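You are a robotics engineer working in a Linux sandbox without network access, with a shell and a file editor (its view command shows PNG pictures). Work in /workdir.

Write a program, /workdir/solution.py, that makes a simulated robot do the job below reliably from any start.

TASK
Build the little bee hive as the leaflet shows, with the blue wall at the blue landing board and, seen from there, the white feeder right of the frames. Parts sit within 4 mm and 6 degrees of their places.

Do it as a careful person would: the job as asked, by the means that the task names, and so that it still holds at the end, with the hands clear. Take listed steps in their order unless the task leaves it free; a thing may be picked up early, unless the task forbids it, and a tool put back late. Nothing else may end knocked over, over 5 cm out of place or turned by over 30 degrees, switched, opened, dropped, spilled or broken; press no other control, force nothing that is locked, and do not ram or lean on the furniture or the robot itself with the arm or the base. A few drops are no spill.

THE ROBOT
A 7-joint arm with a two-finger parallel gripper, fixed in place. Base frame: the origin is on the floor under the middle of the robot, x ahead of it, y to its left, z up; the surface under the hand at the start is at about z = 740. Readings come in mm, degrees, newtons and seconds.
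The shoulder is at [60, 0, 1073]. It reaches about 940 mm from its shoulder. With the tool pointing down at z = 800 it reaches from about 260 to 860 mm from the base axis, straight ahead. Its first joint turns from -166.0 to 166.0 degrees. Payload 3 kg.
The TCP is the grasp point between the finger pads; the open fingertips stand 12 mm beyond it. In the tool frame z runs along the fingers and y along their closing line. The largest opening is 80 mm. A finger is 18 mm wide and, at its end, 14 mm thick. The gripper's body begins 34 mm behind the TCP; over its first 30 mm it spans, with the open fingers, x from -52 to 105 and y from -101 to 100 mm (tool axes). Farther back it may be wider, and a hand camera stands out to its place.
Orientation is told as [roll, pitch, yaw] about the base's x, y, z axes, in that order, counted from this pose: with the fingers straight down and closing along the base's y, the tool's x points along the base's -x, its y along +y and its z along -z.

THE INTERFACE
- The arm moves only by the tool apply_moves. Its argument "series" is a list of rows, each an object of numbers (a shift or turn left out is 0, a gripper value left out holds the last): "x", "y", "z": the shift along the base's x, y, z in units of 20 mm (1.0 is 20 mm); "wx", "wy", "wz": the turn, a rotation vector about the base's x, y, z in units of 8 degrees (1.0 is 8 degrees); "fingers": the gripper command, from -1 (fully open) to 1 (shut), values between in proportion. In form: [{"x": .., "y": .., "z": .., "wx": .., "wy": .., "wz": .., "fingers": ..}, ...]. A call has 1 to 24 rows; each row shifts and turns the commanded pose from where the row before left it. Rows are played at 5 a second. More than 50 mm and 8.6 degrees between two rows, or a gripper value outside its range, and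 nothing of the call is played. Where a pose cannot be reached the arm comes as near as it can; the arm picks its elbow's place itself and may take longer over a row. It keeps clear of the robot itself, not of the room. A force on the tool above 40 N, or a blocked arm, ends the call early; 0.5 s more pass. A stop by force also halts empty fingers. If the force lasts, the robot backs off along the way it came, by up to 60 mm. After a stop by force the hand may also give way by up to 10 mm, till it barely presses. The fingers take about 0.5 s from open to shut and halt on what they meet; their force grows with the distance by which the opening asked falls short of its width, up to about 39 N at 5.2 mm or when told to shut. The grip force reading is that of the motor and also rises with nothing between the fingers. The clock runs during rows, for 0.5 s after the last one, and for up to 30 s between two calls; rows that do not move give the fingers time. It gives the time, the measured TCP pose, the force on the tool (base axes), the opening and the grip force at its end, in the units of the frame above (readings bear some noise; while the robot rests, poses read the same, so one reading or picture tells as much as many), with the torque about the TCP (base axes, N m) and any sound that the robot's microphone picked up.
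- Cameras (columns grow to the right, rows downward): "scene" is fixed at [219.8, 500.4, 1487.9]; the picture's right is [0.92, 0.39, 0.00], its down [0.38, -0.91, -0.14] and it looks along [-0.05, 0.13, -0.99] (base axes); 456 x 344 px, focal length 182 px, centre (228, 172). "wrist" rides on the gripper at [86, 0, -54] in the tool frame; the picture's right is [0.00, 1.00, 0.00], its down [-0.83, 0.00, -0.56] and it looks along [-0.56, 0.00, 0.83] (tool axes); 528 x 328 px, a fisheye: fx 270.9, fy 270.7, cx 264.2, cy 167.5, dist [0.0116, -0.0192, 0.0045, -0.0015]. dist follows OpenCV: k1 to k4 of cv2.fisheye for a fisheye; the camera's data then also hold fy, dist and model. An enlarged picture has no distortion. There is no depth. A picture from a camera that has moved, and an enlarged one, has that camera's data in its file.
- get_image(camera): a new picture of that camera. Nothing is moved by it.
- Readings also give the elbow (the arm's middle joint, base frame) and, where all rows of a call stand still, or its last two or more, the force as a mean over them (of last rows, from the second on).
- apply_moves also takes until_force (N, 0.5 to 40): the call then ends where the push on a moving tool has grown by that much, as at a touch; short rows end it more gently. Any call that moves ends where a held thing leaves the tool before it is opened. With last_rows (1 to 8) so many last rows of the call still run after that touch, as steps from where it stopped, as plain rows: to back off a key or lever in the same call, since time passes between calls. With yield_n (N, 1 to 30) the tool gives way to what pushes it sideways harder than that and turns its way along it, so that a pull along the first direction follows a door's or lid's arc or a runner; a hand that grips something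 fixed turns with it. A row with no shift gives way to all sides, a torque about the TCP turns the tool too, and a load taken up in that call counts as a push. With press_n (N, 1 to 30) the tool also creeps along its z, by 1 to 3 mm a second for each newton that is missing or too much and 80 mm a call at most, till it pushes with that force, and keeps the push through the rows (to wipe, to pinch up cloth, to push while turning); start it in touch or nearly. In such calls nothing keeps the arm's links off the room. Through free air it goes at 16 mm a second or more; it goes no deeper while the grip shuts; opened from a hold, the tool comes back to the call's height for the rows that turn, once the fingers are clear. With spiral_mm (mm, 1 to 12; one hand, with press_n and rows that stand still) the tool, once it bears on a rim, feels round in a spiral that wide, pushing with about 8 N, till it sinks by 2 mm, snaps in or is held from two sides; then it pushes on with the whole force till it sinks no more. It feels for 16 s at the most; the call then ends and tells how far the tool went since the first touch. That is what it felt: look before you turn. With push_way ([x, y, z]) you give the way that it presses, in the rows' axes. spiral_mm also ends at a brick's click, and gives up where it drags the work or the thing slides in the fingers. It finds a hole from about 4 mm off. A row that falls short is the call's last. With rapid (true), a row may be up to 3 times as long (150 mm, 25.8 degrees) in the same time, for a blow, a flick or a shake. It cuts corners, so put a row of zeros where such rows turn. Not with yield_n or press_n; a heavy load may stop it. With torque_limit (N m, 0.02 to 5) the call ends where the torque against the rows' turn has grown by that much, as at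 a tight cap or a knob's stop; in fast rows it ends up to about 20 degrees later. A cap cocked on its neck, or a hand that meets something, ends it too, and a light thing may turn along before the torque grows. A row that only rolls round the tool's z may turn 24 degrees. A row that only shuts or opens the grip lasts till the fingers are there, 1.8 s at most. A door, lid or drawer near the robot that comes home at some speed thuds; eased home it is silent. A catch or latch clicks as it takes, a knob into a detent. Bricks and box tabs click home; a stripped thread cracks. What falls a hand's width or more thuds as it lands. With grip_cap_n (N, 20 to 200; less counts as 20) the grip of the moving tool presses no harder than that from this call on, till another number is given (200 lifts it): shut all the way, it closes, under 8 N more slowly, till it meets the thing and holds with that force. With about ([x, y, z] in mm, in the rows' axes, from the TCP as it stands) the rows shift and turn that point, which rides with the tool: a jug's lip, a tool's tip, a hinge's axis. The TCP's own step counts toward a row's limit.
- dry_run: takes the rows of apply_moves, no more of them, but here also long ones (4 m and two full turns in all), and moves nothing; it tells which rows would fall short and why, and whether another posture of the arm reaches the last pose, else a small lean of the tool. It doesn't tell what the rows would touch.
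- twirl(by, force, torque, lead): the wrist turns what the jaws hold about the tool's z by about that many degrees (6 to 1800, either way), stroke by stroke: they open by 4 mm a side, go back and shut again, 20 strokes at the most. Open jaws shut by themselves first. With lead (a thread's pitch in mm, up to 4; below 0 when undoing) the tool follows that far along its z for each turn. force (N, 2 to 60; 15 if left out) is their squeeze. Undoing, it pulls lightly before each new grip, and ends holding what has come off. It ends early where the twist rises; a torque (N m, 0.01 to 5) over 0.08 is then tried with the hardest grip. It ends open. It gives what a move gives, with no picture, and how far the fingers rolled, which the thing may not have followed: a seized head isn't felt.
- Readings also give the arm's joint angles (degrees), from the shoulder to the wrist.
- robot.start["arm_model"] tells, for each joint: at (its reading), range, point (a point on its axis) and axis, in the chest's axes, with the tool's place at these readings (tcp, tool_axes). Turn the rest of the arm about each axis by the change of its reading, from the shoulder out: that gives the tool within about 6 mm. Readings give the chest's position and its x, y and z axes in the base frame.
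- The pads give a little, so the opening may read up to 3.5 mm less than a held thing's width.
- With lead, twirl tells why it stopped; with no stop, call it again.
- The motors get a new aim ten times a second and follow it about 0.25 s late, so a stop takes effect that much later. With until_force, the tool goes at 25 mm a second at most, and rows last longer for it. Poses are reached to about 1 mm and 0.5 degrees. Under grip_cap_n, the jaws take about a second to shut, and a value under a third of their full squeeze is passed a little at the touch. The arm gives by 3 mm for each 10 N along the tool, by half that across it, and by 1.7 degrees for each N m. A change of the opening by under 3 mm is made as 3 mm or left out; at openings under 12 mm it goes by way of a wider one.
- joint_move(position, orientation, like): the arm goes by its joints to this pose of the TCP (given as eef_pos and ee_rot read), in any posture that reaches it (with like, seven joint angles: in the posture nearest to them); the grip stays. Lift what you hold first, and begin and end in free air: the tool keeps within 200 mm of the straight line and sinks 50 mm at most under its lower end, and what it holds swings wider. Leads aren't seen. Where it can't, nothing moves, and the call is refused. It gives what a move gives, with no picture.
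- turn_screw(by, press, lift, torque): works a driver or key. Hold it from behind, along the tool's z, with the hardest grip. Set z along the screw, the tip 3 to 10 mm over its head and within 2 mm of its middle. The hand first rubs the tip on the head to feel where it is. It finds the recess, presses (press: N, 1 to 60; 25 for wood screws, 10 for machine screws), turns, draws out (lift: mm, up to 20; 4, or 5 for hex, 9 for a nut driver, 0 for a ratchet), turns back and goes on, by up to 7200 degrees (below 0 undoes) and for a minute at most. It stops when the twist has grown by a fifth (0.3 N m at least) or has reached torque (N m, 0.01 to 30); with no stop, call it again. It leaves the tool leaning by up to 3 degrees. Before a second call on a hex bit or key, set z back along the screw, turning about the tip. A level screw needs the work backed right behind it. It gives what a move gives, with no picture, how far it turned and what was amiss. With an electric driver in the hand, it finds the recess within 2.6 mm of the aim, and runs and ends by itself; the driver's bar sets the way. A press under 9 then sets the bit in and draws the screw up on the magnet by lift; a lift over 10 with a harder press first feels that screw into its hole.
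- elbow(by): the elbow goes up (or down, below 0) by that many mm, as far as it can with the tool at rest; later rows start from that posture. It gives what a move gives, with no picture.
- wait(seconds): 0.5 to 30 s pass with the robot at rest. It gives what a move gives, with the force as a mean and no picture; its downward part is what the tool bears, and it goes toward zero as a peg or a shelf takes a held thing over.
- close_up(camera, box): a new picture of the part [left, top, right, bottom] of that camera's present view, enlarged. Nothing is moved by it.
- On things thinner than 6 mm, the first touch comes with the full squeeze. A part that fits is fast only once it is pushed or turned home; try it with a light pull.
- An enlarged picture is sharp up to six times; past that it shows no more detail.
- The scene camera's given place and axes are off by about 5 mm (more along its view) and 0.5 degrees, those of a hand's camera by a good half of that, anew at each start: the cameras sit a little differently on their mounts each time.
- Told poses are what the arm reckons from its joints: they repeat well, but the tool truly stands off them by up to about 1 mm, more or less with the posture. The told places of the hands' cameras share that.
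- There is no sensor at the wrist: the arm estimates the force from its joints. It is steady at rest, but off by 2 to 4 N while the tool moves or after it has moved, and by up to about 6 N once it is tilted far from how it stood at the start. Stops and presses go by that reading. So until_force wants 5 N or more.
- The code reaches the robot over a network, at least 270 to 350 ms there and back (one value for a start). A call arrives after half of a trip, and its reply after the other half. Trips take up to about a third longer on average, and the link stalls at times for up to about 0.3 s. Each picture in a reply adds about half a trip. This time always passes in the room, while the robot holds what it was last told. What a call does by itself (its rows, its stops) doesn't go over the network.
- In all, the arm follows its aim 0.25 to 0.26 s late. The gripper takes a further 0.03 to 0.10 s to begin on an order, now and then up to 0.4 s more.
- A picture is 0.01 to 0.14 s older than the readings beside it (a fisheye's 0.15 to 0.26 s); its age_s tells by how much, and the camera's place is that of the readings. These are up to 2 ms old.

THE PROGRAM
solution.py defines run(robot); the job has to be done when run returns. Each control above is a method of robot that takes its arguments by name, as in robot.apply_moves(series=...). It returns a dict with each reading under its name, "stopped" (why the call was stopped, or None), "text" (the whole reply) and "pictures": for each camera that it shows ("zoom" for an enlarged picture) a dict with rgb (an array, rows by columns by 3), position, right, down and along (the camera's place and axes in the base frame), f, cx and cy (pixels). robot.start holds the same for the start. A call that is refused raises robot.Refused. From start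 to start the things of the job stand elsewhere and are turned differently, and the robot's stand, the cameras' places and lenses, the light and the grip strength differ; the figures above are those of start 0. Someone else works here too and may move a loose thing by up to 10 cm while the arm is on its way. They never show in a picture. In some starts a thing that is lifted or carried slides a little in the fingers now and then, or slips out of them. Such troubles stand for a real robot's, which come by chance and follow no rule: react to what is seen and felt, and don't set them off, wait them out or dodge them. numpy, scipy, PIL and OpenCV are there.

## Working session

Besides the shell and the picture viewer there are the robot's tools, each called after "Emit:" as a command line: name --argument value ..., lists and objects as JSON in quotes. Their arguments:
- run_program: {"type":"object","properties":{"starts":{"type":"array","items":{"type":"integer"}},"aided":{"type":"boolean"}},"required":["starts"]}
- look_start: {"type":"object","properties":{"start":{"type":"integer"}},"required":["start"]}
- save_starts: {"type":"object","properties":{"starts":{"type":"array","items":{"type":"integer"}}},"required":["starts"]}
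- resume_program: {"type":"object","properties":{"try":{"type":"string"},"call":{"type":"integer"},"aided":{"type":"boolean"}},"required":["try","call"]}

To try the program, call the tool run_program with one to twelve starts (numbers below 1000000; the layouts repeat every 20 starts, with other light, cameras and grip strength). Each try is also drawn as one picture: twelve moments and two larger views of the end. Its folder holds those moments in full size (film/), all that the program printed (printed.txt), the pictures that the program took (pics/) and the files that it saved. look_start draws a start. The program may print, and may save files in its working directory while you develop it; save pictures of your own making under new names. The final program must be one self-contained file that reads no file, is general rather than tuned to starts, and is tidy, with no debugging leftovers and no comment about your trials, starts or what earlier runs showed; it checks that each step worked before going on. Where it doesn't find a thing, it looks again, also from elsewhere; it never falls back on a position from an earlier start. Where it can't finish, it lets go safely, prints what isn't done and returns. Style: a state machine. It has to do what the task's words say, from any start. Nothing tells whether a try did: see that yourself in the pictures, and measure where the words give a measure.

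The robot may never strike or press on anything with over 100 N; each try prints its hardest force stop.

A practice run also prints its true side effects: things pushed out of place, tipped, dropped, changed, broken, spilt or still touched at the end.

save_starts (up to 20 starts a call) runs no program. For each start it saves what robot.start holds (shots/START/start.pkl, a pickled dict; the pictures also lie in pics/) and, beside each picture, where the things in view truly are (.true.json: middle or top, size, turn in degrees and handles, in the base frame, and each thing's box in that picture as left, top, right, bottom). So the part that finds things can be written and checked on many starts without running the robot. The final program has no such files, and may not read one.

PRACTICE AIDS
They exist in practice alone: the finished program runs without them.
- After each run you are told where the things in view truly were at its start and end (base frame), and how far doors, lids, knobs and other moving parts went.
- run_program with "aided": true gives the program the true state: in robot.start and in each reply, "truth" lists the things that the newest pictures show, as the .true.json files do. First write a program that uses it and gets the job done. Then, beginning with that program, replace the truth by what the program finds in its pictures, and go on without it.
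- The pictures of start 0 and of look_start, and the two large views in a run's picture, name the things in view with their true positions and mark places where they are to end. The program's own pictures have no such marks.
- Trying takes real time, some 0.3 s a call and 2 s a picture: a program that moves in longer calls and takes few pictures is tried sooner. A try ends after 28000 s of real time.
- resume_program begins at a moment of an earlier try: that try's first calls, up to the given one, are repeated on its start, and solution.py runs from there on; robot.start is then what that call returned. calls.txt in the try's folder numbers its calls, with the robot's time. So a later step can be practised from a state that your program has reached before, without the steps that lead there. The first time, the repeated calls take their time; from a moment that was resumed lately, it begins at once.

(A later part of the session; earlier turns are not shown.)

Emit:
run_program --starts '[212,213,214,215,216,217,218,219,221,222,223,224]'

```text
start 212: the program ran to its end; ended at 510 s after 233 calls; force stops 0; side effects: none; picture: runs/036_start212/film.png
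truly, at the start (base frame, mm): hive floor board middle [327.0, 606.0, 752.0], turned 0.0 degrees; corner post middle [210.0, 743.0, 807.0], turned 0.0 degrees; corner post middle [270.0, 743.0, 807.0], turned 90.0 degrees; corner post middle [330.0, 743.0, 807.0], turned 0.0 degrees; corner post middle [390.0, 743.0, 807.0], turned 90.0 degrees; end wall middle [20.0, 434.0, 798.0], turned 0.0 degrees; end wall middle [20.0, 480.0, 798.0], turned 0.0 degrees; notched wall middle [20.0, 526.0, 798.0], turned 0.0 degrees; entrance wall middle [20.0, 572.0, 798.0], turned 0.0 degrees; comb frame middle [-84.0, 703.0, 796.0], turned 0.0 degrees; comb frame middle [-37.0, 703.0, 796.0], turned 0.0 degrees; comb frame middle [10.0, 703.0, 796.0], turned 0.0 degrees; comb frame middle [57.0, 703.0, 796.0], turned 0.0 degrees; syrup feeder middle [104.0, 703.0, 798.0], turned 0.0 degrees; entrance block middle [331.0, 450.0, 752.0], turned 2.0 degrees; crown board middle [598.0, 470.0, 751.0], turned 4.0 degrees
truly, at the end (base frame, mm): hive floor board middle [328.0, 605.0, 752.0], turned 0.0 degrees; corner post middle [228.0, 687.0, 807.0], turned 89.0 degrees; corner post middle [445.0, 757.0, 763.0], turned -95.0 degrees; corner post middle [428.0, 686.0, 807.0], turned -1.0 degrees; corner post middle [427.0, 554.0, 807.0], turned -91.0 degrees; end wall middle [20.0, 434.0, 798.0], turned 0.0 degrees; end wall middle [20.0, 480.0, 798.0], turned 0.0 degrees; notched wall middle [20.0, 526.0, 798.0], turned 0.0 degrees; entrance wall middle [20.0, 572.0, 798.0], turned 0.0 degrees; comb frame middle [-84.0, 703.0, 796.0], turned 0.0 degrees; comb frame middle [-37.0, 703.0, 796.0], turned 0.0 degrees; comb frame middle [10.0, 703.0, 796.0], turned 0.0 degrees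; comb frame middle [57.0, 703.0, 796.0], turned 0.0 degrees; syrup feeder middle [104.0, 703.0, 798.0], turned 0.0 degrees; crown board middle [598.0, 470.0, 751.0], turned 4.0 degrees; hive roof middle [611.0, 702.0, 785.0], turned 5.0 degrees
post: the arm was stopped: stopped in row 3: the held thing left the tool; the commanded pose is now the measured one
post: there is no way to move it
post: there is no way to move it
post: there is no way to move it
post: there is no way to move it
post: there is no way to move it
post: there is no way to move it
post: there is no way to move it
post: there is no way to move it
Not done: post, notched wall, end wall, end wall, blue wall, entrance block, frame, frame, frame, frame, feeder, crown board, plug, roof

start 213: the program ran to its end; ended at 1464 s after 816 calls; force stops 0; side effects: none; picture: runs/036_start213/film.png
truly, at the start (base frame, mm): hive floor board middle [453.0, -438.0, 752.0], turned -89.0 degrees; corner post middle [593.0, -360.0, 807.0], turned -90.0 degrees; corner post middle [593.0, -420.0, 807.0], turned 0.0 degrees; corner post middle [593.0, -480.0, 807.0], turned -90.0 degrees; corner post middle [593.0, -540.0, 807.0], turned 0.0 degrees; end wall middle [284.0, -170.0, 798.0], turned -90.0 degrees; end wall middle [330.0, -170.0, 798.0], turned -90.0 degrees; notched wall middle [376.0, -170.0, 798.0], turned -90.0 degrees; entrance wall middle [422.0, -170.0, 798.0], turned -90.0 degrees; comb frame middle [553.0, -66.0, 796.0], turned -90.0 degrees; comb frame middle [553.0, -113.0, 796.0], turned -90.0 degrees; comb frame middle [553.0, -160.0, 796.0], turned -90.0 degrees; comb frame middle [553.0, -207.0, 796.0], turned -90.0 degrees; syrup feeder middle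 [553.0, -254.0, 798.0], turned -90.0 degrees; entrance block middle [297.0, -272.0, 752.0], turned 17.0 degrees; crown board middle [332.0, -755.0, 751.0], turned -90.0 degrees
truly, at the end (base frame, mm): hive floor board middle [453.0, -438.0, 752.0], turned -89.0 degrees; hive roof middle [468.0, -436.0, 903.0], turned 91.0 degrees; leaflet middle [815.0, -383.0, 873.0], turned -91.0 degrees
post: the arm was stopped: stopped in row 3: the held thing left the tool; the commanded pose is now the measured one
The hive is built.

start 214: the program ran to its end; ended at 1209 s after 679 calls; force stops 0; side effects: none; picture: runs/036_start214/film.png
truly, at the start (base frame, mm): hive floor board middle [288.0, 535.0, 752.0], turned 2.0 degrees; corner post middle [210.0, 693.0, 807.0], turned 0.0 degrees; corner post middle [270.0, 693.0, 807.0], turned 90.0 degrees; corner post middle [330.0, 693.0, 807.0], turned 0.0 degrees; corner post middle [390.0, 693.0, 807.0], turned 90.0 degrees; end wall middle [20.0, 384.0, 798.0], turned 0.0 degrees; end wall middle [20.0, 430.0, 798.0], turned 0.0 degrees; notched wall middle [20.0, 476.0, 798.0], turned 0.0 degrees; entrance wall middle [20.0, 522.0, 798.0], turned 0.0 degrees; comb frame middle [-84.0, 653.0, 796.0], turned 0.0 degrees; comb frame middle [-37.0, 653.0, 796.0], turned 0.0 degrees; comb frame middle [10.0, 653.0, 796.0], turned 0.0 degrees; comb frame middle [57.0, 653.0, 796.0], turned 0.0 degrees; syrup feeder middle [104.0, 653.0, 798.0], turned 0.0 degrees; entrance block middle [140.0, 372.0, 752.0], turned -100.0 degrees; crown board middle [586.0, 436.0, 751.0], turned 0.0 degrees
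truly, at the end (base frame, mm): hive floor board middle [287.0, 535.0, 752.0], turned 2.0 degrees; corner post middle [389.0, 488.0, 807.0], turned -88.0 degrees; corner post middle [189.0, 480.0, 807.0], turned -178.0 degrees; entrance wall middle [288.0, 484.0, 816.0], turned -178.0 degrees; entrance block middle [289.0, 479.0, 776.0], turned 2.0 degrees; hive roof middle [287.0, 551.0, 903.0], turned -178.0 degrees; leaflet middle [241.0, 872.0, 873.0], turned 1.0 degrees
The hive is built.

start 215: the program ran to its end; ended at 1499 s after 882 calls; force stops 0; side effects: none; picture: runs/036_start215/film.png
truly, at the start (base frame, mm): hive floor board middle [434.0, -418.0, 752.0], turned -93.0 degrees; corner post middle [593.0, -310.0, 807.0], turned -90.0 degrees; corner post middle [593.0, -370.0, 807.0], turned 0.0 degrees; corner post middle [593.0, -430.0, 807.0], turned -90.0 degrees; corner post middle [593.0, -490.0, 807.0], turned 0.0 degrees; end wall middle [284.0, -120.0, 798.0], turned -90.0 degrees; end wall middle [330.0, -120.0, 798.0], turned -90.0 degrees; notched wall middle [376.0, -120.0, 798.0], turned -90.0 degrees; entrance wall middle [422.0, -120.0, 798.0], turned -90.0 degrees; comb frame middle [553.0, -16.0, 796.0], turned -90.0 degrees; comb frame middle [553.0, -63.0, 796.0], turned -90.0 degrees; comb frame middle [553.0, -110.0, 796.0], turned -90.0 degrees; comb frame middle [553.0, -157.0, 796.0], turned -90.0 degrees; syrup feeder middle [675.0, -203.0, 784.0], turned -176.0 degrees; entrance block middle [236.0, -257.0, 752.0], turned 86.0 degrees; crown board middle [359.0, -702.0, 751.0], turned -80.0 degrees
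truly, at the end (base frame, mm): hive floor board middle [434.0, -418.0, 752.0], turned -93.0 degrees; corner post middle [388.0, -315.0, 807.0], turned 87.0 degrees; corner post middle [378.0, -515.0, 807.0], turned 176.0 degrees; entrance wall middle [384.0, -415.0, 816.0], turned -93.0 degrees; entrance block middle [378.0, -414.0, 776.0], turned -93.0 degrees; hive roof middle [448.0, -420.0, 903.0], turned 87.0 degrees; leaflet middle [827.0, -380.0, 873.0], turned -90.0 degrees
end wall: the arm was stopped: stopped in row 4: the held thing left the tool; the commanded pose is now the measured one
end wall: it does not go in
frame: the arm was stopped: stopped in row 4: the held thing left the tool; the commanded pose is now the measured one
crown board: the arm was stopped: stopped in row 4: the held thing left the tool; the commanded pose is now the measured one
The hive is built.

start 216: the program ran to its end; ended at 1453 s after 787 calls; force stops 0; side effects: none; picture: runs/036_start216/film.png
truly, at the start (base frame, mm): hive floor board middle [357.0, 532.0, 752.0], turned -2.0 degrees; corner post middle [260.0, 693.0, 807.0], turned 0.0 degrees; corner post middle [320.0, 693.0, 807.0], turned 90.0 degrees; corner post middle [380.0, 693.0, 807.0], turned 0.0 degrees; corner post middle [440.0, 693.0, 807.0], turned 90.0 degrees; end wall middle [70.0, 384.0, 798.0], turned 0.0 degrees; end wall middle [70.0, 430.0, 798.0], turned 0.0 degrees; notched wall middle [70.0, 476.0, 798.0], turned 0.0 degrees; entrance wall middle [70.0, 522.0, 798.0], turned 0.0 degrees; comb frame middle [-34.0, 653.0, 796.0], turned 0.0 degrees; comb frame middle [13.0, 653.0, 796.0], turned 0.0 degrees; comb frame middle [60.0, 653.0, 796.0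], turned 0.0 degrees; comb frame middle [107.0, 653.0, 796.0], turned 0.0 degrees; syrup feeder middle [154.0, 653.0, 798.0], turned 0.0 degrees; entrance block middle [169.0, 384.0, 752.0], turned 76.0 degrees; crown board middle [692.0, 449.0, 751.0], turned 3.0 degrees
truly, at the end (base frame, mm): hive floor board middle [357.0, 532.0, 752.0], turned -2.0 degrees; corner post middle [261.0, 617.0, 807.0], turned 88.0 degrees; corner post middle [255.0, 485.0, 807.0], turned 178.0 degrees; end wall middle [258.0, 551.0, 816.0], turned 88.0 degrees; hive roof middle [355.0, 545.0, 903.0], turned 178.0 degrees; leaflet middle [276.0, 870.0, 873.0], turned -1.0 degrees
entrance block: it has moved
The hive is built.

start 217: the program ran to its end; ended at 1095 s after 639 calls; force stops 0; side effects: none; picture: runs/036_start217/film.png
truly, at the start (base frame, mm): hive floor board middle [558.0, 265.0, 752.0], turned -45.0 degrees; corner post middle [603.0, 448.0, 807.0], turned -45.0 degrees; corner post middle [645.0, 405.0, 807.0], turned 45.0 degrees; corner post middle [688.0, 363.0, 807.0], turned -45.0 degrees; corner post middle [730.0, 321.0, 807.0], turned 45.0 degrees; end wall middle [250.0, 364.0, 798.0], turned -45.0 degrees; end wall middle [283.0, 396.0, 798.0], turned -45.0 degrees; notched wall middle [315.0, 429.0, 798.0], turned -45.0 degrees; entrance wall middle [348.0, 461.0, 798.0], turned -45.0 degrees; comb frame middle [367.0, 627.0, 796.0], turned -45.0 degrees; comb frame middle [400.0, 594.0, 796.0], turned -45.0 degrees; comb frame middle [433.0, 561.0, 796.0], turned -45.0 degrees; comb frame middle [466.0, 528.0, 796.0], turned -45.0 degrees; syrup feeder middle [500.0, 494.0, 798.0], turned -45.0 degrees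; entrance block middle [344.0, 302.0, 752.0], turned 3.0 degrees; crown board middle [686.0, 27.0, 751.0], turned -44.0 degrees
truly, at the end (base frame, mm): hive floor board middle [559.0, 266.0, 752.0], turned -45.0 degrees; corner post middle [545.0, 394.0, 807.0], turned 45.0 degrees; corner post middle [452.0, 301.0, 808.0], turned 135.0 degrees; end wall middle [499.0, 348.0, 816.0], turned -135.0 degrees; hive roof middle [572.0, 277.0, 904.0], turned 135.0 degrees; leaflet middle [759.0, 574.0, 873.0], turned -44.0 degrees
The hive is built.

start 218: the program ran to its end; ended at 1166 s after 659 calls; force stops 0; side effects: none; picture: runs/036_start218/film.png
truly, at the start (base frame, mm): hive floor board middle [330.0, 551.0, 752.0], turned -3.0 degrees; corner post middle [260.0, 693.0, 807.0], turned 0.0 degrees; corner post middle [320.0, 693.0, 807.0], turned 90.0 degrees; corner post middle [380.0, 693.0, 807.0], turned 0.0 degrees; corner post middle [440.0, 693.0, 807.0], turned 90.0 degrees; end wall middle [70.0, 384.0, 798.0], turned 0.0 degrees; end wall middle [70.0, 430.0, 798.0], turned 0.0 degrees; notched wall middle [70.0, 476.0, 798.0], turned 0.0 degrees; entrance wall middle [70.0, 522.0, 798.0], turned 0.0 degrees; comb frame middle [-34.0, 653.0, 796.0], turned 0.0 degrees; comb frame middle [13.0, 653.0, 796.0], turned 0.0 degrees; comb frame middle [60.0, 653.0, 796.0], turned 0.0 degrees; comb frame middle [107.0, 653.0, 796.0], turned 0.0 degrees; syrup feeder middle [154.0, 653.0, 798.0], turned 0.0 degrees; entrance block middle [498.0, 452.0, 752.0], turned 30.0 degrees; crown board middle [676.0, 423.0, 751.0], turned 0.0 degrees
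truly, at the end (base frame, mm): hive roof middle [330.0, 571.0, 903.0], turned -3.0 degrees; leaflet middle [232.0, 881.0, 873.0], turned -11.0 degrees
The hive is built.

start 219: the program ran to its end; ended at 1238 s after 678 calls; force stops 0; side effects: none; picture: runs/036_start219/film.png
truly, at the start (base frame, mm): hive floor board middle [333.0, 470.0, 752.0], turned 91.0 degrees; corner post middle [210.0, 643.0, 807.0], turned 0.0 degrees; corner post middle [270.0, 643.0, 807.0], turned 90.0 degrees; corner post middle [330.0, 643.0, 807.0], turned 0.0 degrees; corner post middle [390.0, 643.0, 807.0], turned 90.0 degrees; end wall middle [20.0, 334.0, 798.0], turned 0.0 degrees; end wall middle [20.0, 380.0, 798.0], turned 0.0 degrees; notched wall middle [20.0, 426.0, 798.0], turned 0.0 degrees; entrance wall middle [20.0, 472.0, 798.0], turned 0.0 degrees; comb frame middle [-84.0, 603.0, 796.0], turned 0.0 degrees; comb frame middle [-37.0, 603.0, 796.0], turned 0.0 degrees; comb frame middle [10.0, 603.0, 796.0], turned 0.0 degrees; comb frame middle [57.0, 603.0, 796.0], turned 0.0 degrees; syrup feeder middle [104.0, 603.0, 798.0], turned 0.0 degrees; entrance block middle [139.0, 368.0, 752.0], turned 156.0 degrees; crown board middle [587.0, 378.0, 751.0], turned -7.0 degrees
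truly, at the end (base frame, mm): hive floor board middle [334.0, 470.0, 752.0], turned 91.0 degrees; corner post middle [251.0, 569.0, 807.0], turned 91.0 degrees; corner post middle [254.0, 369.0, 807.0], turned -179.0 degrees; notched wall middle [253.0, 468.0, 816.0], turned 91.0 degrees; hive roof middle [319.0, 471.0, 903.0], turned -89.0 degrees; leaflet middle [222.0, 832.0, 873.0], turned 11.0 degrees
The hive is built.

start 221: the program ran to its end; ended at 1040 s after 606 calls; force stops 0; side effects: none; picture: runs/036_start221/film.png
truly, at the start (base frame, mm): hive floor board middle [415.0, -302.0, 752.0], turned -88.0 degrees; corner post middle [593.0, -210.0, 807.0], turned -90.0 degrees; corner post middle [593.0, -270.0, 807.0], turned 0.0 degrees; corner post middle [593.0, -330.0, 807.0], turned -90.0 degrees; corner post middle [593.0, -390.0, 807.0], turned 0.0 degrees; end wall middle [284.0, -20.0, 798.0], turned -90.0 degrees; end wall middle [330.0, -20.0, 798.0], turned -90.0 degrees; notched wall middle [376.0, -20.0, 798.0], turned -90.0 degrees; entrance wall middle [422.0, -20.0, 798.0], turned -90.0 degrees; comb frame middle [553.0, 84.0, 796.0], turned -90.0 degrees; comb frame middle [553.0, 37.0, 796.0], turned -90.0 degrees; comb frame middle [553.0, -10.0, 796.0], turned -90.0 degrees; comb frame middle [553.0, -57.0, 796.0], turned -90.0 degrees; syrup feeder middle [553.0, -104.0, 798.0], turned -90.0 degrees; entrance block middle [268.0, -378.0, 752.0], turned -131.0 degrees; crown board middle [368.0, -623.0, 751.0], turned -87.0 degrees
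truly, at the end (base frame, mm): hive floor board middle [415.0, -301.0, 752.0], turned -88.0 degrees; corner post middle [361.0, -203.0, 807.0], turned 92.0 degrees; corner post middle [368.0, -403.0, 807.0], turned -178.0 degrees; corner post middle [500.0, -398.0, 807.0], turned -88.0 degrees; end wall middle [435.0, -401.0, 816.0], turned 2.0 degrees; entrance wall middle [365.0, -303.0, 816.0], turned 92.0 degrees; entrance block middle [359.0, -303.0, 776.0], turned -88.0 degrees; hive roof middle [431.0, -301.0, 903.0], turned -88.0 degrees; leaflet middle [818.0, -294.0, 873.0], turned -91.0 degrees
The hive is built.

start 222: the program ran to its end; ended at 1180 s after 660 calls; force stops 0; side effects: none; picture: runs/036_start222/film.png
truly, at the start (base frame, mm): hive floor board middle [365.0, 520.0, 752.0], turned -5.0 degrees; corner post middle [260.0, 693.0, 807.0], turned 0.0 degrees; corner post middle [320.0, 693.0, 807.0], turned 90.0 degrees; corner post middle [380.0, 693.0, 807.0], turned 0.0 degrees; corner post middle [440.0, 693.0, 807.0], turned 90.0 degrees; end wall middle [70.0, 384.0, 798.0], turned 0.0 degrees; end wall middle [70.0, 430.0, 798.0], turned 0.0 degrees; notched wall middle [70.0, 476.0, 798.0], turned 0.0 degrees; entrance wall middle [70.0, 522.0, 798.0], turned 0.0 degrees; comb frame middle [-34.0, 653.0, 796.0], turned 0.0 degrees; comb frame middle [13.0, 653.0, 796.0], turned 0.0 degrees; comb frame middle [60.0, 653.0, 796.0], turned 0.0 degrees; comb frame middle [107.0, 653.0, 796.0], turned 0.0 degrees; syrup feeder middle [154.0, 653.0, 798.0], turned 0.0 degrees; entrance block middle [188.0, 421.0, 752.0], turned -65.0 degrees; crown board middle [692.0, 484.0, 751.0], turned -12.0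 degrees
truly, at the end (base frame, mm): hive roof middle [367.0, 535.0, 903.0], turned 175.0 degrees; leaflet middle [239.0, 909.0, 873.0], turned 0.0 degrees
The hive is built.

start 223: the program ran to its end; ended at 1223 s after 699 calls; force stops 0; side effects: none; picture: runs/036_start223/film.png
truly, at the start (base frame, mm): hive floor board middle [444.0, -332.0, 752.0], turned -87.0 degrees; corner post middle [593.0, -260.0, 807.0], turned -90.0 degrees; corner post middle [593.0, -320.0, 807.0], turned 0.0 degrees; corner post middle [593.0, -380.0, 807.0], turned -90.0 degrees; corner post middle [593.0, -440.0, 807.0], turned 0.0 degrees; end wall middle [284.0, -70.0, 798.0], turned -90.0 degrees; end wall middle [330.0, -70.0, 798.0], turned -90.0 degrees; notched wall middle [376.0, -70.0, 798.0], turned -90.0 degrees; entrance wall middle [422.0, -70.0, 798.0], turned -90.0 degrees; comb frame middle [553.0, 34.0, 796.0], turned -90.0 degrees; comb frame middle [553.0, -13.0, 796.0], turned -90.0 degrees; comb frame middle [553.0, -60.0, 796.0], turned -90.0 degrees; comb frame middle [553.0, -107.0, 796.0], turned -90.0 degrees; syrup feeder middle [553.0, -154.0, 798.0], turned -90.0 degrees; entrance block middle [262.0, -294.0, 752.0], turned 85.0 degrees; crown board middle [387.0, -628.0, 751.0], turned -102.0 degrees
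truly, at the end (base frame, mm): hive floor board middle [444.0, -332.0, 752.0], turned -87.0 degrees; corner post middle [388.0, -234.0, 807.0], turned 93.0 degrees; corner post middle [397.0, -434.0, 808.0], turned -177.0 degrees; entrance wall middle [393.0, -334.0, 816.0], turned -87.0 degrees; entrance block middle [388.0, -334.0, 776.0], turned -87.0 degrees; hive roof middle [459.0, -331.0, 904.0], turned 94.0 degrees; leaflet middle [812.0, -239.0, 873.0], turned -87.0 degrees
entrance block: it has moved
feeder: it has moved
The hive is built.

start 224: the program ran to its end; ended at 1282 s after 695 calls; force stops 0; side effects: none; picture: runs/036_start224/film.png
truly, at the start (base frame, mm): hive floor board middle [438.0, -400.0, 752.0], turned -90.0 degrees; corner post middle [593.0, -310.0, 807.0], turned -90.0 degrees; corner post middle [593.0, -370.0, 807.0], turned 0.0 degrees; corner post middle [593.0, -430.0, 807.0], turned -90.0 degrees; corner post middle [593.0, -490.0, 807.0], turned 0.0 degrees; end wall middle [284.0, -120.0, 798.0], turned -90.0 degrees; end wall middle [330.0, -120.0, 798.0], turned -90.0 degrees; notched wall middle [376.0, -120.0, 798.0], turned -90.0 degrees; entrance wall middle [422.0, -120.0, 798.0], turned -90.0 degrees; comb frame middle [553.0, -16.0, 796.0], turned -90.0 degrees; comb frame middle [553.0, -63.0, 796.0], turned -90.0 degrees; comb frame middle [553.0, -110.0, 796.0], turned -90.0 degrees; comb frame middle [553.0, -157.0, 796.0], turned -90.0 degrees; syrup feeder middle [553.0, -204.0, 798.0], turned -90.0 degrees; entrance block middle [308.0, -242.0, 752.0], turned 82.0 degrees; crown board middle [343.0, -697.0, 751.0], turned -100.0 degrees
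truly, at the end (base frame, mm): hive floor board middle [439.0, -400.0, 752.0], turned -90.0 degrees; corner post middle [389.0, -500.0, 807.0], turned -180.0 degrees; entrance block middle [383.0, -399.0, 776.0], turned -90.0 degrees; hive roof middle [455.0, -398.0, 903.0], turned -90.0 degrees; leaflet middle [807.0, -283.0, 873.0], turned -95.0 degrees
The hive is built.
```

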